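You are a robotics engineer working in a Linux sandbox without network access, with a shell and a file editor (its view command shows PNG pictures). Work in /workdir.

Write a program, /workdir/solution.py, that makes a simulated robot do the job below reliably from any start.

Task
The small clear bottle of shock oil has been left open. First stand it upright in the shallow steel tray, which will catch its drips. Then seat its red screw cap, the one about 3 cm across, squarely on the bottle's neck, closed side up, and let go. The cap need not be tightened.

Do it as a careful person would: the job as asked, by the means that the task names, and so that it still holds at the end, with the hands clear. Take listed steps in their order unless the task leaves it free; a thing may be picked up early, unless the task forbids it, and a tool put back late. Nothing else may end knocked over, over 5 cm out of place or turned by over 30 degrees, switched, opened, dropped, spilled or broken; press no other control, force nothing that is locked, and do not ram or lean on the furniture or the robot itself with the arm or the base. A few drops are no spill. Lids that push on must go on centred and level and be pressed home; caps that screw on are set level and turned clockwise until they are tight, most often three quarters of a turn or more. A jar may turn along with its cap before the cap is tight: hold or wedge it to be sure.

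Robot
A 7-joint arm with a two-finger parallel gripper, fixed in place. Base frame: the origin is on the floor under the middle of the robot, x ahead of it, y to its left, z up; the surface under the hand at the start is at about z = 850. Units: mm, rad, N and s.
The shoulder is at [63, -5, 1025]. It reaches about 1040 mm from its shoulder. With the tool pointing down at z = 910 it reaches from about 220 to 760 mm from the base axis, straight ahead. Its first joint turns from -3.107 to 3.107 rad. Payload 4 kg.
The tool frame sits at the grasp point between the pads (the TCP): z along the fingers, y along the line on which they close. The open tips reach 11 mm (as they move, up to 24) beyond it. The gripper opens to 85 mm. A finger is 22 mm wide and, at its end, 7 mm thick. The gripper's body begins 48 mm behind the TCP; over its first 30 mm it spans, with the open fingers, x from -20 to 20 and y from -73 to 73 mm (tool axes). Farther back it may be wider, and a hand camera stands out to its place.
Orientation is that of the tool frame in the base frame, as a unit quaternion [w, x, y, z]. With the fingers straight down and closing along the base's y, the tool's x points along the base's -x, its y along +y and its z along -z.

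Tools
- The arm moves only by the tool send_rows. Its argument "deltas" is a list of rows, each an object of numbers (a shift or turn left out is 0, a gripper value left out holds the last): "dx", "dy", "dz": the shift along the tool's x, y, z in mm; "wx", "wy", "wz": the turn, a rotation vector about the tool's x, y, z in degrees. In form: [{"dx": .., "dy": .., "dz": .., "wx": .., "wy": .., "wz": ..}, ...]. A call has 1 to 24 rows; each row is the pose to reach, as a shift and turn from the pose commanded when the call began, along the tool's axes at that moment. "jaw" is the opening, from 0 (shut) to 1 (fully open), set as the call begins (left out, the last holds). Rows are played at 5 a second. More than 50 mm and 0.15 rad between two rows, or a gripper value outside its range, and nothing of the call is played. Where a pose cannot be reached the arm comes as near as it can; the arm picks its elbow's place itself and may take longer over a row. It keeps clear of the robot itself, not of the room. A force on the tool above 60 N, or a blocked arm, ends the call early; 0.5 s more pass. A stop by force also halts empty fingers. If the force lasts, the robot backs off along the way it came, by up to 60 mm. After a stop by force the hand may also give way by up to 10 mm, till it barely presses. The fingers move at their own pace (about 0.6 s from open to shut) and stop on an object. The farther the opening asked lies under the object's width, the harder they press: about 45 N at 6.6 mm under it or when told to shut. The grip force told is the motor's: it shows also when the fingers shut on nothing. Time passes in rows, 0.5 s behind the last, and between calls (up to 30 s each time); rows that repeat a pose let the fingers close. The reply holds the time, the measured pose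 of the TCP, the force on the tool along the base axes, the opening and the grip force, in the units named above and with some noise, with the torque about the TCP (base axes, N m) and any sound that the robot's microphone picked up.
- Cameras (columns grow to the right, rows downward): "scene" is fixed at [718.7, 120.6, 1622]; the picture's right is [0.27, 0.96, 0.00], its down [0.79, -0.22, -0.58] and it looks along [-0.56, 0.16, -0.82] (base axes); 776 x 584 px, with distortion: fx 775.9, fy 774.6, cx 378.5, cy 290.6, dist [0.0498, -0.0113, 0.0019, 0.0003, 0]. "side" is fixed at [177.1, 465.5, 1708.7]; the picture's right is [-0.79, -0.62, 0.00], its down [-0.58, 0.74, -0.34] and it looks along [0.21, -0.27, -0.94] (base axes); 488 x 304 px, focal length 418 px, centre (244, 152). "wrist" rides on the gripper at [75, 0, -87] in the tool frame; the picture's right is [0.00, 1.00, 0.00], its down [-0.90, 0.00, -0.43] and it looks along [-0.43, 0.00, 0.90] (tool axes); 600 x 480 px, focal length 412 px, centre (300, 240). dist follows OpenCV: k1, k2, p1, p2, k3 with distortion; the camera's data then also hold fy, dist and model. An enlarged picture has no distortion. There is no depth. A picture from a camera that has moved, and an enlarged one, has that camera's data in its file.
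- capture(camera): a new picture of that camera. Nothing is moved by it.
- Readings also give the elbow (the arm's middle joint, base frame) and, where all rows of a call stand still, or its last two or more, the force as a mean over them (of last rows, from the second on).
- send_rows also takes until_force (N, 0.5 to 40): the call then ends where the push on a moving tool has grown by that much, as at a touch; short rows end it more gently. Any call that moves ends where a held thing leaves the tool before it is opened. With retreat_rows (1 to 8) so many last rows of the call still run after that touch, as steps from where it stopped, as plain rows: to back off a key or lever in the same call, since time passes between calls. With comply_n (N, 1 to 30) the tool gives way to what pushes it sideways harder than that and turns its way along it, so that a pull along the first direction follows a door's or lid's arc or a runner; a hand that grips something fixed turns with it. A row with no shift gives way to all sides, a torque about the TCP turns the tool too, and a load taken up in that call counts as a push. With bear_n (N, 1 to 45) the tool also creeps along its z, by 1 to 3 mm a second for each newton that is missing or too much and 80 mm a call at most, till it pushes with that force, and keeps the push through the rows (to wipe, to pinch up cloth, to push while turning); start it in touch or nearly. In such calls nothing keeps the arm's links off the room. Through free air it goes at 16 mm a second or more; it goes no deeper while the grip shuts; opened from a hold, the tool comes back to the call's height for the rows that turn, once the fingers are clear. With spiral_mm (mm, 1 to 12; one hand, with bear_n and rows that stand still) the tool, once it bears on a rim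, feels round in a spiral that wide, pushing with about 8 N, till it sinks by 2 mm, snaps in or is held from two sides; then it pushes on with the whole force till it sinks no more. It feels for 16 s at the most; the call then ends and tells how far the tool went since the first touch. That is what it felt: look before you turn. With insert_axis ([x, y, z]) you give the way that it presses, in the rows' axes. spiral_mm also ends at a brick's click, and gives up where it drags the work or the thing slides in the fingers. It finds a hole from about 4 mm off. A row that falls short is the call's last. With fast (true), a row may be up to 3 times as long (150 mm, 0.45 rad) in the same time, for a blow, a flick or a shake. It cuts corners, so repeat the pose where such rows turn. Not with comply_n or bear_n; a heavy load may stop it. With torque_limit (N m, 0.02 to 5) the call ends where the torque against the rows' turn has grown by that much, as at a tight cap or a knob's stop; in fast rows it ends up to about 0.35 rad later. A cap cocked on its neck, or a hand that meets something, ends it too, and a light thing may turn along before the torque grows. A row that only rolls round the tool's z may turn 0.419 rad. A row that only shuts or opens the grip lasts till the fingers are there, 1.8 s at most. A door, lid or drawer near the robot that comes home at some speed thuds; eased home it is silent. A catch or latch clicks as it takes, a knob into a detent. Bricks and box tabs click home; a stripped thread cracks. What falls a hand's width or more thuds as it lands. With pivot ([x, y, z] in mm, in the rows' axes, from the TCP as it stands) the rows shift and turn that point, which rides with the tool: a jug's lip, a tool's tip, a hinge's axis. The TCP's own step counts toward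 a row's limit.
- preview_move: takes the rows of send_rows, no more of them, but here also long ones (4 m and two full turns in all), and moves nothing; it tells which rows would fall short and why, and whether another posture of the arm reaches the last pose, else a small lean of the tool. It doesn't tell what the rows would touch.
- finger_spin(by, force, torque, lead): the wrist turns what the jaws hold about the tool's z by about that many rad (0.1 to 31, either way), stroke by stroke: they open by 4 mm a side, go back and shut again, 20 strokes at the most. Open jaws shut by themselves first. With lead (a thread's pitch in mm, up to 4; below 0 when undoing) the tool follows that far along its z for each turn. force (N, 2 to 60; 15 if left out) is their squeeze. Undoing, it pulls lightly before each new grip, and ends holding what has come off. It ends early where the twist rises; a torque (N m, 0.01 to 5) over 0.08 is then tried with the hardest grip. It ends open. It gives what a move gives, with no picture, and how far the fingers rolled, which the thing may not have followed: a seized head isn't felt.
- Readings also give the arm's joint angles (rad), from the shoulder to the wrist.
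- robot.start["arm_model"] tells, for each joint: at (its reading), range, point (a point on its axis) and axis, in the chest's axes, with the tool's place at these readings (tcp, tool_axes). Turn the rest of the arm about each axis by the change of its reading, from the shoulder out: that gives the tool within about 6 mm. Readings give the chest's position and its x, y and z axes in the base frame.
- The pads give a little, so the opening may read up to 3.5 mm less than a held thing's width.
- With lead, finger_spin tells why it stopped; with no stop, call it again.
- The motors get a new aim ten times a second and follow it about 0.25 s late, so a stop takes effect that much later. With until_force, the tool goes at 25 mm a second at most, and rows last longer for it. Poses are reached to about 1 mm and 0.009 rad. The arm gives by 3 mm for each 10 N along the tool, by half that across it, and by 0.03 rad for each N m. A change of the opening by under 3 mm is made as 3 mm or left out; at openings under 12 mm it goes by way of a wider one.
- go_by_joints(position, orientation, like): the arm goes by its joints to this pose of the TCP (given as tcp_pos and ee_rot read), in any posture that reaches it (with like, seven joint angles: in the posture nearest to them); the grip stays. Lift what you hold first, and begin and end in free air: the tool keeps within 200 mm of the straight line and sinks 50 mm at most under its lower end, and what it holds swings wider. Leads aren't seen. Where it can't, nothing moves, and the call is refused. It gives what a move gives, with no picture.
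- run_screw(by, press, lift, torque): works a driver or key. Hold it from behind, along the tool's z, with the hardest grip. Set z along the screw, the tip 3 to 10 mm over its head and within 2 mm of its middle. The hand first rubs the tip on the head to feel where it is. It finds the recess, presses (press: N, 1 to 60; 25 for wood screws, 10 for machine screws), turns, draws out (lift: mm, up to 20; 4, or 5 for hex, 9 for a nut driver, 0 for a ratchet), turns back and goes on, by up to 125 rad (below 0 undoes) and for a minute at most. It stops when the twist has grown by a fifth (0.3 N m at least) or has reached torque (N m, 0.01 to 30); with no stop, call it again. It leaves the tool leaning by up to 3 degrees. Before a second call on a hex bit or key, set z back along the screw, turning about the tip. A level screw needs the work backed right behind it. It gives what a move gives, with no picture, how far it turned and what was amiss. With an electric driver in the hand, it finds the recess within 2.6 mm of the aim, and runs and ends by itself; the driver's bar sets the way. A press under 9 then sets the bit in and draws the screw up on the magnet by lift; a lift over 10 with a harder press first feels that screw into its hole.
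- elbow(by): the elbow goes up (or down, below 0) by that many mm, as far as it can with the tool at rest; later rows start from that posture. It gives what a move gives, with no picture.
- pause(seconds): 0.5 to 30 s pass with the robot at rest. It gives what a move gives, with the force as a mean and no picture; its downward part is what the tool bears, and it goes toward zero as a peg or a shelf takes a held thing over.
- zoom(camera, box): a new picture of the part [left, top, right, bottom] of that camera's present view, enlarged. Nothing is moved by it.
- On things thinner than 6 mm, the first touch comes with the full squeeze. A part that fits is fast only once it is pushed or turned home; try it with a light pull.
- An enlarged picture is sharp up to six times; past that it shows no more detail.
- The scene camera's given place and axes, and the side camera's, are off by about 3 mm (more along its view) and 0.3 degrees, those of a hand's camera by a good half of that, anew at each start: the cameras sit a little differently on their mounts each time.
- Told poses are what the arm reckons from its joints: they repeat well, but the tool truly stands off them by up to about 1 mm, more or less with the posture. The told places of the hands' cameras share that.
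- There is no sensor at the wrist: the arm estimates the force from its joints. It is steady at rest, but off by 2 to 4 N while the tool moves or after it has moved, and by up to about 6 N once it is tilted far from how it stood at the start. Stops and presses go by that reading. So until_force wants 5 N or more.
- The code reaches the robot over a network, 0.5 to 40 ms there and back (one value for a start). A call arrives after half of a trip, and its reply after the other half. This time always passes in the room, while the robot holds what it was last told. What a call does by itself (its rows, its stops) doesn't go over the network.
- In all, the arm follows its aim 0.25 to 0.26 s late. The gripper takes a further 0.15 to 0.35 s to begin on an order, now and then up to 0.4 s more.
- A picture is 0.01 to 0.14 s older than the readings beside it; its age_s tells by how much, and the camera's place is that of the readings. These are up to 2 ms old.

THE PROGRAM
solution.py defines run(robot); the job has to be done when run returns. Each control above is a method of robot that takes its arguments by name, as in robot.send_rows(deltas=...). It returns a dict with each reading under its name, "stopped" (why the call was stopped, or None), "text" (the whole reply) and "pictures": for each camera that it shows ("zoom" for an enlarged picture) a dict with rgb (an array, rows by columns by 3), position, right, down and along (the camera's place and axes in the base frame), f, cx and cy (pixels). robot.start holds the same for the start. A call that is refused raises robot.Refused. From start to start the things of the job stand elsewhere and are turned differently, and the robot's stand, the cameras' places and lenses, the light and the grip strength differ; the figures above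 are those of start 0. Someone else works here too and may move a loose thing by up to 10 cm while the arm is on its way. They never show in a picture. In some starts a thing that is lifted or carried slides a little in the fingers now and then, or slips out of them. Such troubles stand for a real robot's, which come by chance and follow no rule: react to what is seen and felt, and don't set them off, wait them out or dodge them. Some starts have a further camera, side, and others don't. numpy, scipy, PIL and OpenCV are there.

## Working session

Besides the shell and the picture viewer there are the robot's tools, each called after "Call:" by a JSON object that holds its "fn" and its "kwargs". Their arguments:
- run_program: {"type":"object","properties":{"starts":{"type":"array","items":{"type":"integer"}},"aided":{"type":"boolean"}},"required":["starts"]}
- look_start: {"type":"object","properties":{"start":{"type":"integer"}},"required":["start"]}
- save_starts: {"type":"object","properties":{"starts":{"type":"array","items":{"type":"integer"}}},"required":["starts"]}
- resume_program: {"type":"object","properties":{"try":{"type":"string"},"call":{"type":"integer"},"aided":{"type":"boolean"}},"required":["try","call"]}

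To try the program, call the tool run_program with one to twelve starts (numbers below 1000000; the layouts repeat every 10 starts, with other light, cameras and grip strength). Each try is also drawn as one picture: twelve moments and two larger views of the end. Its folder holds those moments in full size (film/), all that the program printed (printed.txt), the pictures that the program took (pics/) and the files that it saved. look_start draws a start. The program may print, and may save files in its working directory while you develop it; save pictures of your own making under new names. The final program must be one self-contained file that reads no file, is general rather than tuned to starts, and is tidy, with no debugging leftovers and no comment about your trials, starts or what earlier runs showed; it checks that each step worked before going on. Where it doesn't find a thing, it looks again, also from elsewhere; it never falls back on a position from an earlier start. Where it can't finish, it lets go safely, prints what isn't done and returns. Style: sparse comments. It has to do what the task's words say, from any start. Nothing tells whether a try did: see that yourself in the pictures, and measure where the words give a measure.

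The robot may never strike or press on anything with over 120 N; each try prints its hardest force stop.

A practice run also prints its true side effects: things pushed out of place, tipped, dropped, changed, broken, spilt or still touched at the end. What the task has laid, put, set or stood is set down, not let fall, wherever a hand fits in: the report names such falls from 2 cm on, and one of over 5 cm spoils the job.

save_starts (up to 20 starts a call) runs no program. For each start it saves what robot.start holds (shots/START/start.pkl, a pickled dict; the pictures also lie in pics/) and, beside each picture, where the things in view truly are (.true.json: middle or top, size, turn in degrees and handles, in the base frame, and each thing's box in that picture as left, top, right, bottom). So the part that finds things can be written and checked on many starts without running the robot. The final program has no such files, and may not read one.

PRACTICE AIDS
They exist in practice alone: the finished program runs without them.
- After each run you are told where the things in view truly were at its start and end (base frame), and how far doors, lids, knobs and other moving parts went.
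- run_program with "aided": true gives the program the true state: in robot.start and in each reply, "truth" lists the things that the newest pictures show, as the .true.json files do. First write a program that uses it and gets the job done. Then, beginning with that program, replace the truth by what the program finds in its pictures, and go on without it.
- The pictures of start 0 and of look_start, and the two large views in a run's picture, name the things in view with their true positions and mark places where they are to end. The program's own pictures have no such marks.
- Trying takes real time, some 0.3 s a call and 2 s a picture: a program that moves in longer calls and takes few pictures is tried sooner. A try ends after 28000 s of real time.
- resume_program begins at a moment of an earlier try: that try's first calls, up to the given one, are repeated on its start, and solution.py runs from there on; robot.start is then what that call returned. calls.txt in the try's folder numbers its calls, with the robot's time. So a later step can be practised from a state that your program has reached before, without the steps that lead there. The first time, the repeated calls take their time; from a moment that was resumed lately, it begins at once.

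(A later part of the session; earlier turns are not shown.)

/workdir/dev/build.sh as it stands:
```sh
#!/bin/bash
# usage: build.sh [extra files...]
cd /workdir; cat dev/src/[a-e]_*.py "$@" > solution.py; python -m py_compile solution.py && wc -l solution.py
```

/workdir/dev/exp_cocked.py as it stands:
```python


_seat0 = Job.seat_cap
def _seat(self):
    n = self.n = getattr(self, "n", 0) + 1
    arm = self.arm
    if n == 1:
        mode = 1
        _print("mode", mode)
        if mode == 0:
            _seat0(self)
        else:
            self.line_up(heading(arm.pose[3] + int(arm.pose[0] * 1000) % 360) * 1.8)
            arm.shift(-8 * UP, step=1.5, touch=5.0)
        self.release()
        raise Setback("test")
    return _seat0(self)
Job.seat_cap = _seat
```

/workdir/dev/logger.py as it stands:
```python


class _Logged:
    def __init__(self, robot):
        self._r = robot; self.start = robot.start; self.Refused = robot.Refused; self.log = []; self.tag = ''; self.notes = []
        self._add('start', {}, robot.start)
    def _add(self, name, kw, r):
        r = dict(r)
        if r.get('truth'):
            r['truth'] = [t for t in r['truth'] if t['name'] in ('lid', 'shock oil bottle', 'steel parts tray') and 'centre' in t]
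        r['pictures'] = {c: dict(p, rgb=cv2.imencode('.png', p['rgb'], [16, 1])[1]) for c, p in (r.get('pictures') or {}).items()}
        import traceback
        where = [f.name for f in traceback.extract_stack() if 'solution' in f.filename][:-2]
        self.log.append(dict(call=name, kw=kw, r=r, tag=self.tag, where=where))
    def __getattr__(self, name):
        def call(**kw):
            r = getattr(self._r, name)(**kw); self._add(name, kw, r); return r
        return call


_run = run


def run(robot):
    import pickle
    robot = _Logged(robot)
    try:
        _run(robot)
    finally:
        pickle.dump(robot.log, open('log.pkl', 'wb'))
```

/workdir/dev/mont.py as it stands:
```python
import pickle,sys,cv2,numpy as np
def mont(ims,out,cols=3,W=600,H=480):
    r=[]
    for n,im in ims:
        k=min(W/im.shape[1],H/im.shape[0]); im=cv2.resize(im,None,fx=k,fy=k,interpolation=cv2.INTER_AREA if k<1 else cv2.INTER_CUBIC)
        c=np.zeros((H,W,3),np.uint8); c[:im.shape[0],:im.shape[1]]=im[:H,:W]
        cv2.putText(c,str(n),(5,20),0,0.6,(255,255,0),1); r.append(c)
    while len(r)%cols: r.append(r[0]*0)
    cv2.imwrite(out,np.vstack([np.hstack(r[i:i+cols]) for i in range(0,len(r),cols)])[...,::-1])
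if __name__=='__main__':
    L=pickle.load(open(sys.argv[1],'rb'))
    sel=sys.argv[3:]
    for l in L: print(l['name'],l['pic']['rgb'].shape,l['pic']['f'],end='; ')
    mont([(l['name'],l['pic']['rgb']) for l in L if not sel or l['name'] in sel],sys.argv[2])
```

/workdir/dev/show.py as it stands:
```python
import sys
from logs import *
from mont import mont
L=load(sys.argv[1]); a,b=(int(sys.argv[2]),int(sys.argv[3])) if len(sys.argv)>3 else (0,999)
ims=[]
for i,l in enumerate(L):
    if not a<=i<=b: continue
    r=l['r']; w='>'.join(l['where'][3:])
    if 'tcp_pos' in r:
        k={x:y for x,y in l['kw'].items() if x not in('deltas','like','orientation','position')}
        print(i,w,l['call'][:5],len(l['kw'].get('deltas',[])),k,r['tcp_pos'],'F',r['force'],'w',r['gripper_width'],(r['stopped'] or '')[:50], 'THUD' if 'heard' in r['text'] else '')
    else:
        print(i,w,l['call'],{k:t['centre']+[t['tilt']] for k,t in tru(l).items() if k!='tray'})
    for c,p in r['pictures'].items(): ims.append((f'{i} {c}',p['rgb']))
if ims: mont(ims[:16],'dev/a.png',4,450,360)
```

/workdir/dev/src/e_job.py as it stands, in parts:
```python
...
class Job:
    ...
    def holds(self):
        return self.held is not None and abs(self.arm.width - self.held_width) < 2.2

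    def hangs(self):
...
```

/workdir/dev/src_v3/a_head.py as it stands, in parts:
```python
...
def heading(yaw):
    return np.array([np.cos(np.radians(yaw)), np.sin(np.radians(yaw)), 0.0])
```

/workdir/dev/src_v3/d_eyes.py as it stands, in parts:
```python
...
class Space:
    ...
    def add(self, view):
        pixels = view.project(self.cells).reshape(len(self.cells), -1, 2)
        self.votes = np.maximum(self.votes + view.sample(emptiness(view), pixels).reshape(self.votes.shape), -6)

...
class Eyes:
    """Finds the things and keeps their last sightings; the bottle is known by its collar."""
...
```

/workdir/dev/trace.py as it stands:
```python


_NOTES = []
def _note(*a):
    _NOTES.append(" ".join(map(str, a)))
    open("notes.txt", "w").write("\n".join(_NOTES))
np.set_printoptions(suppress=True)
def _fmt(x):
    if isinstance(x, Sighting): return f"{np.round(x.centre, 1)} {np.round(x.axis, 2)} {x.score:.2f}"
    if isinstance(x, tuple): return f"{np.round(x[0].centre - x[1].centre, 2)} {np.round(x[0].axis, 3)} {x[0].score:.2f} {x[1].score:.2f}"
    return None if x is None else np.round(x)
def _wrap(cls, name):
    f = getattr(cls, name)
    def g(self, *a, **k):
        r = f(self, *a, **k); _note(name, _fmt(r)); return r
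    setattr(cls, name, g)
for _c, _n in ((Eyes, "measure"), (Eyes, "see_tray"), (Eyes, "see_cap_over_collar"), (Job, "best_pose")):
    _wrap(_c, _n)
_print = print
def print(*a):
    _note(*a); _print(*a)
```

Call:
{"fn": "run_program", "kwargs": {"starts": [19,2,9,26,3,27]}}

```text
start 19: the program ran to its end; ended at 181 s after 151 calls; force stops 0; side effects: none; picture: runs/025_start19/film.png
truly, at the start (base frame, mm): shock oil bottle middle [457.0, 328.0, 906.0], turned 62.0 degrees; steel parts tray top [435.0, 521.0, 852.0], turned -45.0 degrees; lid middle [563.0, 280.0, 858.0], turned -45.0 degrees; front right wheel middle [644.0, 390.0, 966.0], turned to -0.0 degrees (shut 0.0, open 360.0); steering tie rod middle [670.0, 342.0, 957.0], turned to -0.0 degrees (shut 0.0, open 30.0); steering servo arm middle [676.0, 346.0, 962.0], turned to 0.0 degrees (shut 0.0, open 30.0); left steering knuckle middle [709.0, 325.0, 941.0], turned to 0.0 degrees (shut 0.0, open 28.0); front left wheel middle [716.0, 317.0, 938.0], turned to -0.0 degrees (shut 0.0, open 360.0); cream pack balance plug middle [694.0, 446.0, 988.0], turned 10.0 degrees; balance wire middle [709.0, 437.0, 996.0]; balance wire middle [707.0, 440.0, 995.0]; balance wire middle [711.0, 441.0, 996.0]; battery strap middle [703.0, 465.0, 1003.0], turned to 180.0 degrees (shut 0.0, open 180.0); cream pack plug middle [705.0, 483.0, 1009.0], turned 142.0 degrees; pack wire middle [721.0, 460.0, 1002.0]; steel parts tray middle [435.0, 521.0, 860.0], turned -45.0 degrees
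truly, at the end (base frame, mm): shock oil bottle middle [436.0, 520.0, 908.0], turned 77.0 degrees; steel parts tray top [435.0, 521.0, 852.0], turned -45.0 degrees; lid middle [436.0, 520.0, 963.0], turned -20.0 degrees; steel parts tray middle [435.0, 521.0, 860.0], turned -45.0 degrees; front right wheel middle [644.0, 390.0, 966.0], turned to -0.0 degrees (shut 0.0, open 360.0); cream pack plug middle [705.0, 483.0, 1009.0], turned 142.0 degrees; cream pack balance plug middle [694.0, 446.0, 988.0], turned 10.0 degrees; battery strap middle [703.0, 465.0, 1003.0], turned to 180.0 degrees (shut 0.0, open 180.0); balance wire middle [707.0, 440.0, 995.0]; balance wire middle [709.0, 437.0, 996.0]; balance wire middle [711.0, 441.0, 996.0]; steering stick middle [502.0, 762.0, 913.0], turned to -0.0 degrees (shut 0.0, open 25.0); radio power switch middle [442.0, 768.0, 892.0], slid to 0.0 (shut 0.0, open 10.0); pack wire middle [721.0, 460.0, 1002.0]; pack wire middle [724.0, 463.0, 1003.0]; steering tie rod middle [670.0, 342.0, 957.0], turned to -0.0 degrees (shut 0.0, open 30.0)
truly, parts that move: front right wheel turns from 0 (shut) to 360 (open) degrees: -0 at the start, -0 to -0 on the way, -0 at the end; steering tie rod turns from 0 (shut) to 30 (open) degrees: -0 at the start, -0 to -0 on the way, -0 at the end; steering servo arm turns from 0 (shut) to 30 (open) degrees: 0 at the start, 0 to 0 on the way, 0 at the end; left steering knuckle turns from 0 (shut) to 28 (open) degrees: 0 at the start, 0 to 0 on the way, 0 at the end; front left wheel turns from 0 (shut) to 360 (open) degrees: -0 at the start, -0 to -0 on the way, -0 at the end; battery strap turns from 0 (shut) to 180 (open) degrees: 180 at the start, 180 to 180 on the way, 180 at the end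; steering stick turns from 0 (shut) to 25 (open) degrees: -0 at the start, -0 to -0 on the way, -0 at the end; radio power switch slides from 0 (shut) to 10 (open) mm: 0 at the start, 0 to 0 on the way, 0 at the end
mode 1
Looking again: test
Looking again: the cap sits askew in the fingers
Done: the bottle stands in the tray and its cap sits on the neck.

start 2: the program ran to its end; ended at 234 s after 188 calls; force stops 0; side effects: none; picture: runs/025_start2/film.png
truly, at the start (base frame, mm): shock oil bottle middle [571.0, 392.0, 906.0], turned 38.0 degrees; steel parts tray top [363.0, 448.0, 852.0], turned -45.0 degrees; lid middle [490.0, 207.0, 858.0], turned -45.0 degrees; steel parts tray middle [363.0, 448.0, 860.0], turned -45.0 degrees
truly, at the end (base frame, mm): shock oil bottle middle [363.0, 449.0, 908.0], turned 56.0 degrees; steel parts tray top [363.0, 448.0, 852.0], turned -45.0 degrees; lid middle [363.0, 449.0, 963.0], turned 77.0 degrees; steel parts tray middle [363.0, 448.0, 860.0], turned -45.0 degrees; front right wheel middle [679.0, 425.0, 966.0], turned to -0.0 degrees (shut 0.0, open 360.0); cream pack balance plug middle [729.0, 481.0, 988.0], turned 10.0 degrees
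truly, parts that move: front right wheel turns from 0 (shut) to 360 (open) degrees: -0 at the start, -0 to -0 on the way, -0 at the end; front left wheel turns from 0 (shut) to 360 (open) degrees: -0 at the start, -0 to -0 on the way, -0 at the end; charger mode key slides from 0 (shut) to 1 (open) mm: -0 at the start, -0 to -0 on the way, -0 at the end; rear left wheel turns from 0 (shut) to 360 (open) degrees: -0 at the start, -0 to -0 on the way, -0 at the end; charger minus key slides from 0 (shut) to 1 (open) mm: -0 at the start, -0 to -0 on the way, -0 at the end; charger plus key slides from 0 (shut) to 1 (open) mm: -0 at the start, -0 to -0 on the way, -0 at the end; steering tie rod turns from 0 (shut) to 30 (open) degrees: -0 at the start, -0 to -0 on the way, -0 at the end; steering servo arm turns from 0 (shut) to 30 (open) degrees: 0 at the start, 0 to 0 on the way, 0 at the end
mode 1
Looking again: test
Looking again: the cap sits askew in the fingers
Looking again: stopped in row 9: the held thing left the tool; the commanded pose is now the measured one
Done: the bottle stands in the tray and its cap sits on the neck.

start 9: the program ran to its end; ended at 131 s after 108 calls; force stops 0; side effects: none; picture: runs/025_start9/film.png
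truly, at the start (base frame, mm): shock oil bottle middle [457.0, 327.0, 906.0], turned 62.0 degrees; steel parts tray top [436.0, 520.0, 852.0], turned -45.0 degrees; lid middle [563.0, 280.0, 858.0], turned -45.0 degrees; front right wheel middle [644.0, 390.0, 966.0], turned to -0.0 degrees (shut 0.0, open 360.0); right steering knuckle middle [651.0, 382.0, 963.0], turned to 0.0 degrees (shut 0.0, open 28.0); steering tie rod middle [670.0, 342.0, 957.0], turned to -0.0 degrees (shut 0.0, open 30.0); steel parts tray middle [436.0, 520.0, 860.0], turned -45.0 degrees; steering servo arm middle [677.0, 346.0, 962.0], turned to 0.0 degrees (shut 0.0, open 30.0); front left wheel middle [716.0, 317.0, 938.0], turned to -0.0 degrees (shut 0.0, open 360.0); light kit lead middle [657.0, 395.0, 859.0], turned -45.0 degrees; cream pack balance plug middle [694.0, 446.0, 988.0], turned 10.0 degrees; balance wire middle [708.0, 440.0, 995.0]; balance wire middle [709.0, 437.0, 996.0]; balance wire middle [711.0, 440.0, 996.0]; battery strap middle [703.0, 465.0, 1003.0], turned to 180.0 degrees (shut 0.0, open 180.0); cream pack plug middle [705.0, 482.0, 1009.0], turned 141.0 degrees
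truly, at the end (base frame, mm): shock oil bottle middle [436.0, 520.0, 908.0], turned 70.0 degrees; steel parts tray top [436.0, 520.0, 852.0], turned -45.0 degrees; lid middle [436.0, 520.0, 963.0], turned -19.0 degrees; steel parts tray middle [436.0, 520.0, 860.0], turned -45.0 degrees; front right wheel middle [644.0, 390.0, 966.0], turned to -0.0 degrees (shut 0.0, open 360.0); right steering knuckle middle [651.0, 382.0, 963.0], turned to 0.0 degrees (shut 0.0, open 28.0); cream pack plug middle [705.0, 482.0, 1009.0], turned 141.0 degrees; cream pack balance plug middle [694.0, 446.0, 988.0], turned 10.0 degrees; battery strap middle [703.0, 465.0, 1003.0], turned to 180.0 degrees (shut 0.0, open 180.0); balance wire middle [708.0, 440.0, 995.0]; balance wire middle [709.0, 437.0, 996.0]; balance wire middle [711.0, 440.0, 996.0]; steering stick middle [502.0, 762.0, 913.0], turned to -0.0 degrees (shut 0.0, open 25.0); radio power switch middle [443.0, 768.0, 892.0], slid to 0.0 (shut 0.0, open 10.0); pack wire middle [721.0, 460.0, 1002.0]; pack wire middle [724.0, 462.0, 1003.0]
truly, parts that move: front right wheel turns from 0 (shut) to 360 (open) degrees: -0 at the start, -0 to -0 on the way, -0 at the end; right steering knuckle turns from 0 (shut) to 28 (open) degrees: 0 at the start, 0 to 0 on the way, 0 at the end; steering tie rod turns from 0 (shut) to 30 (open) degrees: -0 at the start, -0 to -0 on the way, -0 at the end; steering servo arm turns from 0 (shut) to 30 (open) degrees: 0 at the start, 0 to 0 on the way, 0 at the end; front left wheel turns from 0 (shut) to 360 (open) degrees: -0 at the start, -0 to -0 on the way, -0 at the end; battery strap turns from 0 (shut) to 180 (open) degrees: 180 at the start, 180 to 180 on the way, 180 at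 the end; steering stick turns from 0 (shut) to 25 (open) degrees: -0 at the start, -0 to -0 on the way, -0 at the end; radio power switch slides from 0 (shut) to 10 (open) mm: 0 at the start, 0 to 0 on the way, 0 at the end
Looking again: stopped in row 4: the held thing left the tool; the commanded pose is now the measured one
mode 1
Looking again: test
Done: the bottle stands in the tray and its cap sits on the neck.

start 26: the program ran to its end; ended at 276 s after 216 calls; force stops 0; side effects: none; picture: runs/025_start26/film.png
truly, at the start (base frame, mm): shock oil bottle middle [503.0, 306.0, 906.0], turned -76.0 degrees; steel parts tray top [493.0, 508.0, 852.0], turned -45.0 degrees; lid middle [621.0, 268.0, 858.0], turned -45.0 degrees
truly, at the end (base frame, mm): shock oil bottle middle [494.0, 511.0, 908.0], turned -61.0 degrees; steel parts tray top [493.0, 508.0, 852.0], turned -45.0 degrees; lid middle [494.0, 511.0, 963.0], turned -18.0 degrees; steel parts tray middle [493.0, 508.0, 860.0], turned -45.0 degrees; front right wheel middle [714.0, 390.0, 966.0], turned to -0.0 degrees (shut 0.0, open 360.0); right steering knuckle middle [722.0, 382.0, 963.0], turned to 0.0 degrees (shut 0.0, open 28.0); cream pack balance plug middle [765.0, 446.0, 988.0], turned 10.0 degrees; cream pack plug middle [776.0, 483.0, 1009.0], turned 142.0 degrees; battery strap middle [773.0, 465.0, 1003.0], turned to 180.0 degrees (shut 0.0, open 180.0); radio power switch middle [513.0, 768.0, 892.0], slid to 0.0 (shut 0.0, open 10.0); balance wire middle [778.0, 440.0, 995.0]; steering stick middle [572.0, 762.0, 913.0], turned to -0.0 degrees (shut 0.0, open 25.0); balance wire middle [780.0, 437.0, 996.0]; balance wire middle [782.0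, 441.0, 996.0]; pack wire middle [791.0, 460.0, 1002.0]; steering tie rod middle [741.0, 342.0, 957.0], turned to -0.0 degrees (shut 0.0, open 30.0)
truly, parts that move: front right wheel turns from 0 (shut) to 360 (open) degrees: -0 at the start, -0 to -0 on the way, -0 at the end; right steering knuckle turns from 0 (shut) to 28 (open) degrees: 0 at the start, 0 to 0 on the way, 0 at the end; battery strap turns from 0 (shut) to 180 (open) degrees: 180 at the start, 180 to 180 on the way, 180 at the end; radio power switch slides from 0 (shut) to 10 (open) mm: 0 at the start, 0 to 0 on the way, 0 at the end; steering stick turns from 0 (shut) to 25 (open) degrees: -0 at the start, -0 to -0 on the way, -0 at the end; steering tie rod turns from 0 (shut) to 30 (open) degrees: -0 at the start, -0 to -0 on the way, -0 at the end; steering servo arm turns from 0 (shut) to 30 (open) degrees: 0 at the start, 0 to 0 on the way, 0 at the end; front left wheel turns from 0 (shut) to 360 (open) degrees: -0 at the start, -0 to -0 on the way, -0 at the end
Looking again: stopped in row 8: the held thing left the tool; the commanded pose is now the measured one
mode 1
Looking again: test
Looking again: the fingers do not hold what they should
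Looking again: the cap sits askew in the fingers
Looking again: stopped in row 5: the held thing left the tool; the commanded pose is now the measured one
Done: the bottle stands in the tray and its cap sits on the neck.

start 3: the program ran to its end; ended at 556 s after 453 calls; force stops 0; side effects: none; picture: runs/025_start3/film.png
truly, at the start (base frame, mm): shock oil bottle middle [633.0, 120.0, 906.0], turned -132.0 degrees; steel parts tray top [527.0, 470.0, 852.0], turned -45.0 degrees; lid middle [654.0, 230.0, 858.0], turned -45.0 degrees
truly, at the end (base frame, mm): shock oil bottle middle [527.0, 468.0, 908.0], turned -99.0 degrees; steel parts tray top [527.0, 470.0, 852.0], turned -45.0 degrees; lid middle [522.0, 463.0, 967.0], turned -27.0 degrees; steel parts tray middle [527.0, 470.0, 860.0], turned -45.0 degrees; front right wheel middle [750.0, 354.0, 966.0], turned to -0.0 degrees (shut 0.0, open 360.0); cream pack plug middle [811.0, 447.0, 1009.0], turned 141.0 degrees; battery strap middle [809.0, 429.0, 1003.0], turned to 180.0 degrees (shut 0.0, open 180.0); pack wire middle [827.0, 424.0, 1002.0]; pack wire middle [830.0, 427.0, 1003.0]; steering tie rod middle [777.0, 306.0, 957.0], turned to -0.0 degrees (shut 0.0, open 30.0); steering stick middle [608.0, 727.0, 913.0], turned to -0.0 degrees (shut 0.0, open 25.0); light kit lead middle [763.0, 359.0, 859.0], turned -45.0 degrees; battery pack middle [855.0, 387.0, 989.0], turned -45.0 degrees; crawler chassis middle [844.0, 377.0, 967.0], turned -45.0 degrees; rear right wheel middle [860.0, 464.0, 966.0], turned to -0.0 degrees (shut 0.0, open 360.0); radio transmitter middle [575.0, 759.0, 869.0], turned -45.0 degrees
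truly, parts that move: steering tie rod turns from 0 (shut) to 30 (open) degrees: -0 at the start, -0 to -0 on the way, -0 at the end; front right wheel turns from 0 (shut) to 360 (open) degrees: -0 at the start, -0 to -0 on the way, -0 at the end; battery strap turns from 0 (shut) to 180 (open) degrees: 180 at the start, 180 to 180 on the way, 180 at the end; front left wheel turns from 0 (shut) to 360 (open) degrees: -0 at the start, -0 to -0 on the way, -0 at the end; steering stick turns from 0 (shut) to 25 (open) degrees: -0 at the start, -0 to -0 on the way, -0 at the end; radio power switch slides from 0 (shut) to 10 (open) mm: 0 at the start, 0 to 0 on the way, 0 at the end; steering servo arm turns from 0 (shut) to 30 (open) degrees: 0 at the start, 0 to 0 on the way, 0 at the end; left steering knuckle turns from 0 (shut) to 28 (open) degrees: 0 at the start, 0 to 0 on the way, 0 at the end
mode 1
Looking again: test
Looking again: the fingers do not hold what they should
Looking again: the fingers do not hold what they should
Looking again: the fingers do not hold what they should
Looking again: the fingers do not hold what they should
Looking again: the fingers do not hold what they should
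Looking again: the fingers do not hold what they should
Looking again: the fingers do not hold what they should
Looking again: the fingers do not hold what they should
Looking again: the fingers do not hold what they should
Looking again: the fingers do not hold what they should
Looking again: the fingers do not hold what they should
Looking again: the fingers do not hold what they should
Looking again: the fingers do not hold what they should
Looking again: the fingers do not hold what they should
Looking again: the fingers do not hold what they should
Looking again: the fingers do not hold what they should
Looking again: the fingers do not hold what they should
Looking again: the fingers do not hold what they should
Looking again: the fingers do not hold what they should
Not done: seating the cap (too many setbacks).

start 27: the program ran to its end; ended at 104 s after 83 calls; force stops 0; side effects: none; picture: runs/025_start27/film.png
truly, at the start (base frame, mm): shock oil bottle middle [489.0, 439.0, 906.0], turned 14.0 degrees; steel parts tray top [367.0, 381.0, 852.0], turned -45.0 degrees; lid middle [494.0, 141.0, 858.0], turned -45.0 degrees; steel parts tray middle [367.0, 381.0, 860.0], turned -45.0 degrees
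truly, at the end (base frame, mm): shock oil bottle middle [368.0, 381.0, 908.0], turned 19.0 degrees; steel parts tray top [367.0, 381.0, 852.0], turned -45.0 degrees; lid middle [368.0, 381.0, 963.0], turned -11.0 degrees; steel parts tray middle [367.0, 381.0, 860.0], turned -45.0 degrees; front right wheel middle [714.0, 390.0, 966.0], turned to -0.0 degrees (shut 0.0, open 360.0); right steering knuckle middle [722.0, 382.0, 963.0], turned to 0.0 degrees (shut 0.0, open 28.0); steering tie rod middle [741.0, 342.0, 957.0], turned to -0.0 degrees (shut 0.0, open 30.0)
truly, parts that move: front right wheel turns from 0 (shut) to 360 (open) degrees: -0 at the start, -0 to -0 on the way, -0 at the end; right steering knuckle turns from 0 (shut) to 28 (open) degrees: 0 at the start, 0 to 0 on the way, 0 at the end; steering tie rod turns from 0 (shut) to 30 (open) degrees: -0 at the start, -0 to -0 on the way, -0 at the end; steering servo arm turns from 0 (shut) to 30 (open) degrees: 0 at the start, 0 to 0 on the way, 0 at the end; battery strap turns from 0 (shut) to 180 (open) degrees: 180 at the start, 180 to 180 on the way, 180 at the end; front left wheel turns from 0 (shut) to 360 (open) degrees: -0 at the start, -0 to -0 on the way, -0 at the end; charger mode key slides from 0 (shut) to 1 (open) mm: -0 at the start, -0 to -0 on the way, -0 at the end; charger minus key slides from 0 (shut) to 1 (open) mm: -0 at the start, -0 to -0 on the way, -0 at the end
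mode 1
Looking again: test
Done: the bottle stands in the tray and its cap sits on the neck.
```

```bash
cd /workdir; sed -n 14,50p runs/025_start3/notes.txt | cut -c1-140; python dev/show.py runs/025_start3 78 125 | cut -c1-200 | grep -v "capture\|zoom"; echo; grep -n -B6 -A8 "do not hold" runs/025_start26/notes.txt | cut -c1-140
```

```text
see_cap_over_collar [ 1.15 -0.39 36.46] [-0.011 -0.001  1.   ] 0.95 1.00
see_cap_over_collar [ 0.05 -1.68 26.03] [-0.011 -0.001  1.   ] 0.97 1.00
see_cap_over_collar [-0.87 -1.02 26.19] [-0.01  -0.001  1.   ] 1.00 1.00
see_cap_over_collar [-0.82 -1.04 26.12] [-0.01  -0.001  1.   ] 0.99 1.00
see_cap_over_collar [ 0.08 -1.57 26.06] [-0.012 -0.002  1.   ] 0.97 1.00
see_cap_over_collar [-0.74 -2.27 26.7 ] [-0.012 -0.001  1.   ] 1.00 1.00
Looking again: test
see_tray [527.1 471.3 870. ] [-0.71  0.71  0.  ] 0.95
measure [519.3 462.8 969.8] [-0.47 -0.42  0.77] 0.80
best_pose [519. 463. 970.  15.  30.]
measure [521.  463.2 968. ] [-0.47 -0.45  0.76] 0.85
see_cap_over_collar [-5.16 -5.38 19.3 ] [-0.467 -0.455  0.758] 0.93 1.00
Looking again: the fingers do not hold what they should
see_tray [527.1 471.3 870. ] [-0.71  0.71  0.  ] 0.94
measure [519.6 462.8 969.8] [-0.48 -0.42  0.77] 0.81
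best_pose [520. 463. 970.  15.  30.]
measure [520.7 463.  968.2] [-0.48 -0.44  0.76] 0.85
see_cap_over_collar [-5.52 -5.41 19.56] [-0.485 -0.44   0.756] 0.93 1.00
Looking again: the fingers do not hold what they should
see_tray [527.1 471.3 870. ] [-0.71  0.71  0.  ] 0.94
measure [519.8 462.7 969.6] [-0.48 -0.42  0.77] 0.82
best_pose [520. 463. 970.  15.  30.]
measure [520.9 463.  968.1] [-0.49 -0.44  0.76] 0.85
see_cap_over_collar [-5.52 -5.4  19.49] [-0.487 -0.437  0.756] 0.93 1.00
Looking again: the fingers do not hold what they should
see_tray [527.1 471.3 870. ] [-0.71  0.71  0.  ] 0.94
measure [519.7 462.5 969.5] [-0.48 -0.42  0.77] 0.81
best_pose [520. 462. 970.  15.  30.]
measure [520.4 462.9 968.2] [-0.5  -0.43  0.75] 0.86
see_cap_over_collar [-5.87 -5.5  19.72] [-0.503 -0.434  0.748] 0.95 1.00
Looking again: the fingers do not hold what they should
see_tray [527.1 471.3 870. ] [-0.71  0.71  0.  ] 0.94
measure [519.5 462.6 969.8] [-0.48 -0.42  0.77] 0.81
best_pose [519. 463. 970.  15.  30.]
measure [520.6 463.  968.3] [-0.5  -0.43  0.75] 0.86
see_cap_over_collar [-5.77 -5.5  19.59] [-0.5   -0.434  0.75 ] 0.95 1.00
Looking again: the fingers do not hold what they should
78 cap_bottle>_seat>release>jaw send_ 2 {'jaw': 0.5882352941176471} [517.7, 464.7, 994.4] F [-1.6, -0.9, 1.3] w 49.6  
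79 cap_bottle>_seat>release>rise_to>move>play send_ 6 {} [518.2, 465.1, 1035.2] F [-2.4, -0.2, -0.1] w 49.6  
80 let_go>rise_to>move>play send_ 4 {} [518.2, 465.3, 1106.9] F [-2.4, 0.9, -0.3] w 49.6  
81 let_go>rise_to>move>play>settle pause 0 {'seconds': 0.5} [518.2, 465.2, 1106.9] F [-2.3, 0.7, -0.3] w 49.6  
82 rise_to>move>play send_ 3 {} [496.3, 443.1, 1157.8] F [-0.9, 1.8, 0.3] w 49.6  
83 unwind go_by 0 {} [338.9, 282.4, 1158.9] F [-0.9, 0.9, 0.8] w 49.6  
84 unwind>settle pause 0 {'seconds': 0.5} [338.9, 282.8, 1158.6] F [-1.1, 0.9, 0.9] w 49.6  
85 stand_bottle>find>go_over>move>play send_ 8 {} [472.7, 456.5, 1108.1] F [-1.1, 2.1, -1.4] w 49.6  
87 stand_bottle>find>go_over>move>play send_ 2 {} [472.1, 453.2, 1108.3] F [-1.4, 1.8, -0.9] w 49.6  
90 cap_bottle>retake_cap>approach>jaw send_ 2 {'jaw': 0.5882352941176471} [472.1, 453.3, 1108.2] F [-1.5, 1.5, -0.9] w 49.6  
91 cap_bottle>retake_cap>approach>move>play send_ 3 {} [509.5, 460.5, 1107.6] F [-3.0, -0.3, 0.4] w 49.6  
92 cap_bottle>retake_cap>approach>move>play>settle pause 0 {'seconds': 0.5} [509.5, 460.4, 1107.3] F [-3.2, -0.3, 0.6] w 49.6  
93 cap_bottle>retake_cap>approach>move>play send_ 4 {'until_force': 10.0} [509.9, 460.9, 1027.2] F [-0.2, 0.7, 1.3] w 49.6  
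98 cap_bottle>retake_cap>grasp_cap>grasp>move>play send_ 2 {} [511.5, 461.1, 1027.5] F [-0.7, 1.0, 0.6] w 49.6  
99 cap_bottle>retake_cap>grasp_cap>grasp>move>play send_ 10 {'until_force': 8.0} [512.4, 461.0, 982.6] F [-0.9, 0.5, 0.4] w 49.6  
100 cap_bottle>retake_cap>grasp_cap>grasp>jaw send_ 2 {'jaw': 0.2832941176470588} [512.3, 461.1, 982.7] F [-0.8, 0.6, 0.8] w 30.4  
101 let_go>release>jaw send_ 2 {'jaw': 0.5882352941176471} [512.4, 461.1, 982.6] F [-0.8, 0.4, 0.5] w 50.4  
102 let_go>release>rise_to>move>play send_ 6 {} [511.6, 460.5, 1024.0] F [-1.5, 0.9, 0.4] w 50.4  
103 let_go>rise_to>move>play send_ 4 {} [512.0, 459.9, 1105.9] F [0.0, 0.3, 1.1] w 50.4  
104 rise_to>move>play send_ 3 {} [511.5, 459.9, 1156.2] F [-0.7, 1.4, -0.2] w 50.4  
105 stand_bottle>find>go_over>move>play send_ 3 {} [472.6, 456.8, 1108.0] F [-0.6, 0.5, 0.9] w 50.4  
107 stand_bottle>find>go_over>move>play send_ 2 {} [471.6, 453.1, 1108.2] F [-1.0, 1.0, 1.4] w 50.4  
110 cap_bottle>retake_cap>approach>jaw send_ 2 {'jaw': 0.5882352941176471} [471.6, 453.2, 1108.0] F [-0.9, 1.2, 1.4] w 50.4  
111 cap_bottle>retake_cap>approach>move>play send_ 3 {} [510.0, 460.4, 1106.4] F [-1.9, 1.6, 0.8] w 50.4  
112 cap_bottle>retake_cap>approach>move>play send_ 4 {'until_force': 10.0} [510.4, 460.5, 1026.9] F [-1.7, 0.4, 0.2] w 50.4  
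117 cap_bottle>retake_cap>grasp_cap>grasp>move>play send_ 2 {} [512.1, 460.9, 1027.6] F [-2.5, 0.8, -0.8] w 50.4  
118 cap_bottle>retake_cap>grasp_cap>grasp>move>play send_ 10 {'until_force': 8.0} [512.0, 460.3, 982.9] F [-1.2, 2.2, 1.6] w 50.4  
119 cap_bottle>retake_cap>grasp_cap>grasp>jaw send_ 2 {'jaw': 0.2832941176470588} [511.9, 460.4, 983.0] F [-1.2, 2.2, 1.6] w 30.4  
120 let_go>release>jaw send_ 2 {'jaw': 0.5882352941176471} [511.9, 460.4, 983.0] F [-1.1, 2.0, 1.7] w 50.0  
121 let_go>release>rise_to>move>play send_ 6 {} [510.8, 460.1, 1024.1] F [-0.6, 0.3, -0.7] w 50.0  
122 let_go>rise_to>move>play send_ 4 {} [511.1, 460.7, 1106.3] F [-1.5, 0.6, -1.1] w 50.0  
123 rise_to>move>play send_ 3 {} [511.7, 460.1, 1155.9] F [-1.6, 1.9, 0.5] w 50.0  
124 stand_bottle>find>go_over>move>play send_ 3 {} [472.8, 456.0, 1108.7] F [-2.8, -0.3, -1.5] w 50.0  

26-Looking again: test
27-see_tray [492.3 510.3 870. ] [-0.71  0.71  0.  ] 0.93
28-measure [488.4 505.8 969.8] [-0.38 -0.42  0.82] 0.83
29-best_pose [488. 506. 970.  20.  30.]
30-measure [489.9 505.8 968.2] [-0.38 -0.44  0.82] 0.82
31-see_cap_over_collar [-4.14 -4.75 19.94] [-0.379 -0.437  0.816] 0.97 1.00
32:Looking again: the fingers do not hold what they should
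33-see_tray [492.3 510.3 870. ] [-0.71  0.71  0.  ] 0.93
34-measure [488.7 506.1 969.7] [-0.37 -0.42  0.83] 0.83
35-best_pose [489. 506. 970.  20.  30.]
36-measure [490.  506.  968.2] [-0.37 -0.43  0.82] 0.85
37-see_cap_over_collar [-4.11 -4.65 20.17] [-0.377 -0.434  0.819] 0.97 1.00
38-see_cap_over_collar [-8.56 -5.8  38.51] [-0.744 -0.267  0.613] 0.63 1.00
39-Looking again: the cap sits askew in the fingers
40-see_tray [492.3 510.3 870. ] [-0.71  0.71  0.  ] 0.92
```

```bash
cd /workdir; python - <<'EOF'
p="dev/src/e_job.py"; s=open(p).read()
old="        return self.held is not None and abs(self.arm.width - self.held_width) < 2.2\n"
new='''        """Whether the opening fits the held thing, which is wider when it sits askew."""
        return self.held is not None and -2.2 < self.arm.width - self.held_width < 4.4
'''
assert s.count(old)==1; open(p,"w").write(s.replace(old,new))
EOF
dev/build.sh dev/trace.py dev/exp_cocked.py dev/logger.py
```

```text
1118 solution.py
```

Call:
{"fn": "run_program", "kwargs": {"starts": [3,26,6,13,21]}}

```text
start 3: the program ran to its end; ended at 204 s after 154 calls; force stops 0; side effects: none; picture: runs/026_start3/film.png
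truly, at the start (base frame, mm): shock oil bottle middle [633.0, 120.0, 906.0], turned -132.0 degrees; steel parts tray top [527.0, 470.0, 852.0], turned -45.0 degrees; lid middle [654.0, 230.0, 858.0], turned -45.0 degrees
truly, at the end (base frame, mm): shock oil bottle middle [526.0, 468.0, 908.0], turned -99.0 degrees; steel parts tray top [527.0, 470.0, 852.0], turned -45.0 degrees; lid middle [526.0, 468.0, 963.0], turned -18.0 degrees; steel parts tray middle [527.0, 470.0, 860.0], turned -45.0 degrees; front right wheel middle [750.0, 354.0, 966.0], turned to -0.0 degrees (shut 0.0, open 360.0); cream pack plug middle [811.0, 447.0, 1009.0], turned 141.0 degrees; battery strap middle [809.0, 429.0, 1003.0], turned to 180.0 degrees (shut 0.0, open 180.0); radio power switch middle [549.0, 733.0, 892.0], slid to 0.0 (shut 0.0, open 10.0); steering stick middle [608.0, 727.0, 913.0], turned to -0.0 degrees (shut 0.0, open 25.0); steering tie rod middle [777.0, 306.0, 957.0], turned to -0.0 degrees (shut 0.0, open 30.0); pack wire middle [827.0, 424.0, 1002.0]; pack wire middle [830.0, 427.0, 1003.0]; radio transmitter middle [575.0, 759.0, 869.0], turned -45.0 degrees; light kit lead middle [763.0, 359.0, 859.0], turned -45.0 degrees; throttle stick middle [543.0, 792.0, 913.0], turned to 0.0 degrees (shut 0.0, open 25.0); battery pack middle [855.0, 387.0, 989.0], turned -45.0 degrees
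truly, parts that move: steering tie rod turns from 0 (shut) to 30 (open) degrees: -0 at the start, -0 to -0 on the way, -0 at the end; front right wheel turns from 0 (shut) to 360 (open) degrees: -0 at the start, -0 to -0 on the way, -0 at the end; battery strap turns from 0 (shut) to 180 (open) degrees: 180 at the start, 180 to 180 on the way, 180 at the end; front left wheel turns from 0 (shut) to 360 (open) degrees: -0 at the start, -0 to -0 on the way, -0 at the end; steering stick turns from 0 (shut) to 25 (open) degrees: -0 at the start, -0 to -0 on the way, -0 at the end; radio power switch slides from 0 (shut) to 10 (open) mm: 0 at the start, 0 to 0 on the way, 0 at the end; steering servo arm turns from 0 (shut) to 30 (open) degrees: 0 at the start, 0 to 0 on the way, 0 at the end; left steering knuckle turns from 0 (shut) to 28 (open) degrees: 0 at the start, 0 to 0 on the way, 0 at the end
mode 1
Looking again: test
Looking again: the cap sits askew in the fingers
Done: the bottle stands in the tray and its cap sits on the neck.

start 26: the program ran to its end; ended at 159 s after 128 calls; force stops 0; side effects: none; picture: runs/026_start26/film.png
truly, at the start (base frame, mm): shock oil bottle middle [503.0, 306.0, 906.0], turned -76.0 degrees; steel parts tray top [493.0, 508.0, 852.0], turned -45.0 degrees; lid middle [621.0, 268.0, 858.0], turned -45.0 degrees
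truly, at the end (base frame, mm): shock oil bottle middle [493.0, 511.0, 908.0], turned -55.0 degrees; steel parts tray top [493.0, 508.0, 852.0], turned -45.0 degrees; lid middle [493.0, 511.0, 963.0], turned -25.0 degrees; steel parts tray middle [493.0, 508.0, 860.0], turned -45.0 degrees; front right wheel middle [714.0, 390.0, 966.0], turned to -0.0 degrees (shut 0.0, open 360.0); right steering knuckle middle [722.0, 382.0, 963.0], turned to 0.0 degrees (shut 0.0, open 28.0); cream pack balance plug middle [765.0, 446.0, 988.0], turned 10.0 degrees; cream pack plug middle [776.0, 483.0, 1009.0], turned 142.0 degrees; battery strap middle [773.0, 465.0, 1003.0], turned to 180.0 degrees (shut 0.0, open 180.0); balance wire middle [778.0, 440.0, 995.0]; radio power switch middle [513.0, 768.0, 892.0], slid to 0.0 (shut 0.0, open 10.0); steering stick middle [572.0, 762.0, 913.0], turned to -0.0 degrees (shut 0.0, open 25.0); balance wire middle [780.0, 437.0, 996.0]; balance wire middle [782.0, 441.0, 996.0]; steering tie rod middle [741.0, 342.0, 957.0], turned to -0.0 degrees (shut 0.0, open 30.0); pack wire middle [791.0, 460.0, 1002.0]
truly, parts that move: front right wheel turns from 0 (shut) to 360 (open) degrees: -0 at the start, -0 to -0 on the way, -0 at the end; right steering knuckle turns from 0 (shut) to 28 (open) degrees: 0 at the start, 0 to 0 on the way, 0 at the end; battery strap turns from 0 (shut) to 180 (open) degrees: 180 at the start, 180 to 180 on the way, 180 at the end; radio power switch slides from 0 (shut) to 10 (open) mm: 0 at the start, 0 to 0 on the way, 0 at the end; steering stick turns from 0 (shut) to 25 (open) degrees: -0 at the start, -0 to -0 on the way, -0 at the end; steering tie rod turns from 0 (shut) to 30 (open) degrees: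 -0 at the start, -0 to -0 on the way, -0 at the end; steering servo arm turns from 0 (shut) to 30 (open) degrees: 0 at the start, 0 to 0 on the way, 0 at the end; front left wheel turns from 0 (shut) to 360 (open) degrees: -0 at the start, -0 to -0 on the way, -0 at the end
Looking again: stopped in row 4: the held thing left the tool; the commanded pose is now the measured one
Looking again: stopped in row 4: the held thing left the tool; the commanded pose is now the measured one
mode 1
Looking again: test
Done: the bottle stands in the tray and its cap sits on the neck.

start 6: the program ran to its end; ended at 113 s after 92 calls; force stops 0; side effects: none; picture: runs/026_start6/film.png
truly, at the start (base frame, mm): shock oil bottle middle [503.0, 306.0, 906.0], turned -76.0 degrees; steel parts tray top [493.0, 508.0, 852.0], turned -45.0 degrees; lid middle [621.0, 268.0, 858.0], turned -45.0 degrees; front right wheel middle [714.0, 390.0, 966.0], turned to -0.0 degrees (shut 0.0, open 360.0); right steering knuckle middle [722.0, 382.0, 963.0], turned to 0.0 degrees (shut 0.0, open 28.0); steering tie rod middle [741.0, 342.0, 957.0], turned to -0.0 degrees (shut 0.0, open 30.0); steering servo arm middle [747.0, 346.0, 962.0], turned to 0.0 degrees (shut 0.0, open 30.0); left steering knuckle middle [779.0, 325.0, 941.0], turned to 0.0 degrees (shut 0.0, open 28.0); front left wheel middle [787.0, 317.0, 938.0], turned to -0.0 degrees (shut 0.0, open 360.0); steel parts tray middle [493.0, 508.0, 860.0], turned -45.0 degrees; battery strap middle [773.0, 465.0, 1003.0], turned to 180.0 degrees (shut 0.0, open 180.0); light kit lead middle [727.0, 395.0, 859.0], turned -45.0 degrees; cream pack plug middle [776.0, 483.0, 1009.0], turned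 142.0 degrees; pack wire middle [794.0, 463.0, 1003.0]; crawler chassis middle [809.0, 412.0, 967.0], turned -45.0 degrees; battery pack middle [819.0, 422.0, 989.0], turned -45.0 degrees
truly, at the end (base frame, mm): shock oil bottle middle [492.0, 506.0, 908.0], turned -61.0 degrees; steel parts tray top [493.0, 508.0, 852.0], turned -45.0 degrees; lid middle [492.0, 506.0, 963.0], turned -21.0 degrees; steel parts tray middle [493.0, 508.0, 860.0], turned -45.0 degrees; front right wheel middle [714.0, 390.0, 966.0], turned to -0.0 degrees (shut 0.0, open 360.0); right steering knuckle middle [722.0, 382.0, 963.0], turned to 0.0 degrees (shut 0.0, open 28.0); cream pack plug middle [776.0, 483.0, 1009.0], turned 142.0 degrees; battery strap middle [773.0, 465.0, 1003.0], turned to 180.0 degrees (shut 0.0, open 180.0); radio power switch middle [513.0, 768.0, 892.0], slid to 0.0 (shut 0.0, open 10.0); steering stick middle [572.0, 762.0, 913.0], turned to -0.0 degrees (shut 0.0, open 25.0); steering tie rod middle [741.0, 342.0, 957.0], turned to -0.0 degrees (shut 0.0, open 30.0); steering servo arm middle [747.0, 346.0, 962.0], turned to 0.0 degrees (shut 0.0, open 30.0); pack wire middle [794.0, 463.0, 1003.0]; light kit lead middle [727.0, 395.0, 859.0], turned -45.0 degrees; radio transmitter middle [540.0, 795.0, 869.0], turned -45.0 degrees; throttle stick middle [507.0, 828.0, 913.0], turned to 0.0 degrees (shut 0.0, open 25.0)
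truly, parts that move: front right wheel turns from 0 (shut) to 360 (open) degrees: -0 at the start, -0 to -0 on the way, -0 at the end; right steering knuckle turns from 0 (shut) to 28 (open) degrees: 0 at the start, 0 to 0 on the way, 0 at the end; steering tie rod turns from 0 (shut) to 30 (open) degrees: -0 at the start, -0 to -0 on the way, -0 at the end; steering servo arm turns from 0 (shut) to 30 (open) degrees: 0 at the start, 0 to 0 on the way, 0 at the end; left steering knuckle turns from 0 (shut) to 28 (open) degrees: 0 at the start, 0 to 0 on the way, 0 at the end; front left wheel turns from 0 (shut) to 360 (open) degrees: -0 at the start, -0 to -0 on the way, -0 at the end; battery strap turns from 0 (shut) to 180 (open) degrees: 180 at the start, 180 to 180 on the way, 180 at the end; radio power switch slides from 0 (shut) to 10 (open) mm: 0 at the start, 0 to 0 on the way, 0 at the end
mode 1
Looking again: test
Done: the bottle stands in the tray and its cap sits on the neck.

start 13: the program ran to its end; ended at 208 s after 160 calls; force stops 0; side effects: none; picture: runs/026_start13/film.png
truly, at the start (base frame, mm): shock oil bottle middle [633.0, 120.0, 906.0], turned -132.0 degrees; steel parts tray top [527.0, 470.0, 852.0], turned -45.0 degrees; lid middle [654.0, 230.0, 858.0], turned -45.0 degrees
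truly, at the end (base frame, mm): shock oil bottle middle [529.0, 470.0, 908.0], turned -99.0 degrees; steel parts tray top [527.0, 470.0, 852.0], turned -45.0 degrees; lid middle [529.0, 470.0, 963.0], turned -111.0 degrees; steel parts tray middle [527.0, 470.0, 860.0], turned -45.0 degrees; front right wheel middle [750.0, 354.0, 966.0], turned to -0.0 degrees (shut 0.0, open 360.0); right steering knuckle middle [757.0, 347.0, 963.0], turned to 0.0 degrees (shut 0.0, open 28.0); cream pack plug middle [811.0, 447.0, 1009.0], turned 142.0 degrees; battery strap middle [809.0, 430.0, 1003.0], turned to 180.0 degrees (shut 0.0, open 180.0); radio power switch middle [548.0, 733.0, 892.0], slid to 0.0 (shut 0.0, open 10.0); steering stick middle [608.0, 727.0, 913.0], turned to -0.0 degrees (shut 0.0, open 25.0); steering tie rod middle [776.0, 307.0, 957.0], turned to -0.0 degrees (shut 0.0, open 30.0); pack wire middle [827.0, 424.0, 1002.0]; steering servo arm middle [783.0, 311.0, 962.0], turned to 0.0 degrees (shut 0.0, open 30.0); pack wire middle [830.0, 427.0, 1003.0]; radio transmitter middle [575.0, 759.0, 869.0], turned -45.0 degrees; light kit lead middle [763.0, 360.0, 859.0], turned -45.0 degrees
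truly, parts that move: front right wheel turns from 0 (shut) to 360 (open) degrees: -0 at the start, -0 to -0 on the way, -0 at the end; right steering knuckle turns from 0 (shut) to 28 (open) degrees: 0 at the start, 0 to 0 on the way, 0 at the end; battery strap turns from 0 (shut) to 180 (open) degrees: 180 at the start, 180 to 180 on the way, 180 at the end; radio power switch slides from 0 (shut) to 10 (open) mm: 0 at the start, 0 to 0 on the way, 0 at the end; steering stick turns from 0 (shut) to 25 (open) degrees: -0 at the start, -0 to -0 on the way, -0 at the end; steering tie rod turns from 0 (shut) to 30 (open) degrees: -0 at the start, -0 to -0 on the way, -0 at the end; steering servo arm turns from 0 (shut) to 30 (open) degrees: 0 at the start, 0 to 0 on the way, 0 at the end; front left wheel turns from 0 (shut) to 360 (open) degrees: -0 at the start, -0 to -0 on the way, -0 at the end
mode 1
Looking again: test
Looking again: the cap sits askew in the fingers
Done: the bottle stands in the tray and its cap sits on the neck.

start 21: the program ran to its end; ended at 116 s after 87 calls; force stops 0; side effects: none; picture: runs/026_start21/film.png
truly, at the start (base frame, mm): shock oil bottle middle [501.0, 364.0, 906.0], turned -175.0 degrees; steel parts tray top [475.0, 490.0, 852.0], turned -45.0 degrees; lid middle [602.0, 249.0, 858.0], turned -45.0 degrees; steering tie rod middle [741.0, 342.0, 957.0], turned to -0.0 degrees (shut 0.0, open 30.0)
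truly, at the end (base frame, mm): shock oil bottle middle [474.0, 492.0, 908.0], turned -165.0 degrees; steel parts tray top [475.0, 490.0, 852.0], turned -45.0 degrees; lid middle [474.0, 492.0, 963.0], turned -21.0 degrees; steel parts tray middle [475.0, 490.0, 860.0], turned -45.0 degrees; front right wheel middle [714.0, 390.0, 966.0], turned to -0.0 degrees (shut 0.0, open 360.0); cream pack balance plug middle [765.0, 446.0, 988.0], turned 10.0 degrees; battery strap middle [773.0, 465.0, 1003.0], turned to 180.0 degrees (shut 0.0, open 180.0); cream pack plug middle [776.0, 483.0, 1009.0], turned 142.0 degrees; balance wire middle [778.0, 440.0, 995.0]; balance wire middle [780.0, 437.0, 996.0]; balance wire middle [782.0, 441.0, 996.0]; radio power switch middle [513.0, 768.0, 892.0], slid to 0.0 (shut 0.0, open 10.0); steering stick middle [572.0, 762.0, 913.0], turned to -0.0 degrees (shut 0.0, open 25.0); pack wire middle [791.0, 460.0, 1002.0]; pack wire middle [794.0, 463.0, 1003.0]; light kit lead middle [727.0, 395.0, 859.0], turned -45.0 degrees
truly, parts that move: steering tie rod turns from 0 (shut) to 30 (open) degrees: -0 at the start, -0 to -0 on the way, -0 at the end; front right wheel turns from 0 (shut) to 360 (open) degrees: -0 at the start, -0 to -0 on the way, -0 at the end; battery strap turns from 0 (shut) to 180 (open) degrees: 180 at the start, 180 to 180 on the way, 180 at the end; radio power switch slides from 0 (shut) to 10 (open) mm: 0 at the start, 0 to 0 on the way, 0 at the end; steering stick turns from 0 (shut) to 25 (open) degrees: -0 at the start, -0 to -0 on the way, -0 at the end; front left wheel turns from 0 (shut) to 360 (open) degrees: -0 at the start, -0 to -0 on the way, -0 at the end; left steering knuckle turns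 from 0 (shut) to 28 (open) degrees: 0 at the start, 0 to 0 on the way, 0 at the end
mode 1
Looking again: test
Done: the bottle stands in the tray and its cap sits on the neck.
```

```bash
cd /workdir; cat > dev/exp_moved.py <<'EOF'


_rng = np.random.default_rng()
_done = set()
def _kick():
    return _rng.uniform(30, 100) * heading(_rng.uniform(0, 360))
_find0 = Eyes.find
def _find(self, name):
    found = _find0(self, name)
    if name not in _done:
        _done.add(name); k = _kick(); _print("belief shifted", name, np.round(k))
        found = self.last[name] = found._replace(centre=found.centre + k)
    return found
Eyes.find = _find
_over0 = Job.bring_over_bottle
def _over(self):
    if "both" not in _done:
        _done.add("both"); k = 0.5 * _kick(); _print("belief shifted both", np.round(k))
        for name in ("bottle", "tray"):
            self.eyes.last[name] = self.eyes.last[name]._replace(centre=self.eyes.last[name].centre + k)
    _over0(self)
Job.bring_over_bottle = _over
EOF
dev/build.sh dev/trace.py dev/exp_moved.py dev/logger.py; ls runs/026_start3; head -3 runs/026_start3/calls.txt
```

```text
1122 solution.py
calls.txt
film
film.png
log.pkl
notes.txt
pics
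printed.txt
solution.py
1 0.2 s capture
2 0.4 s capture
3 0.5 s capture
```

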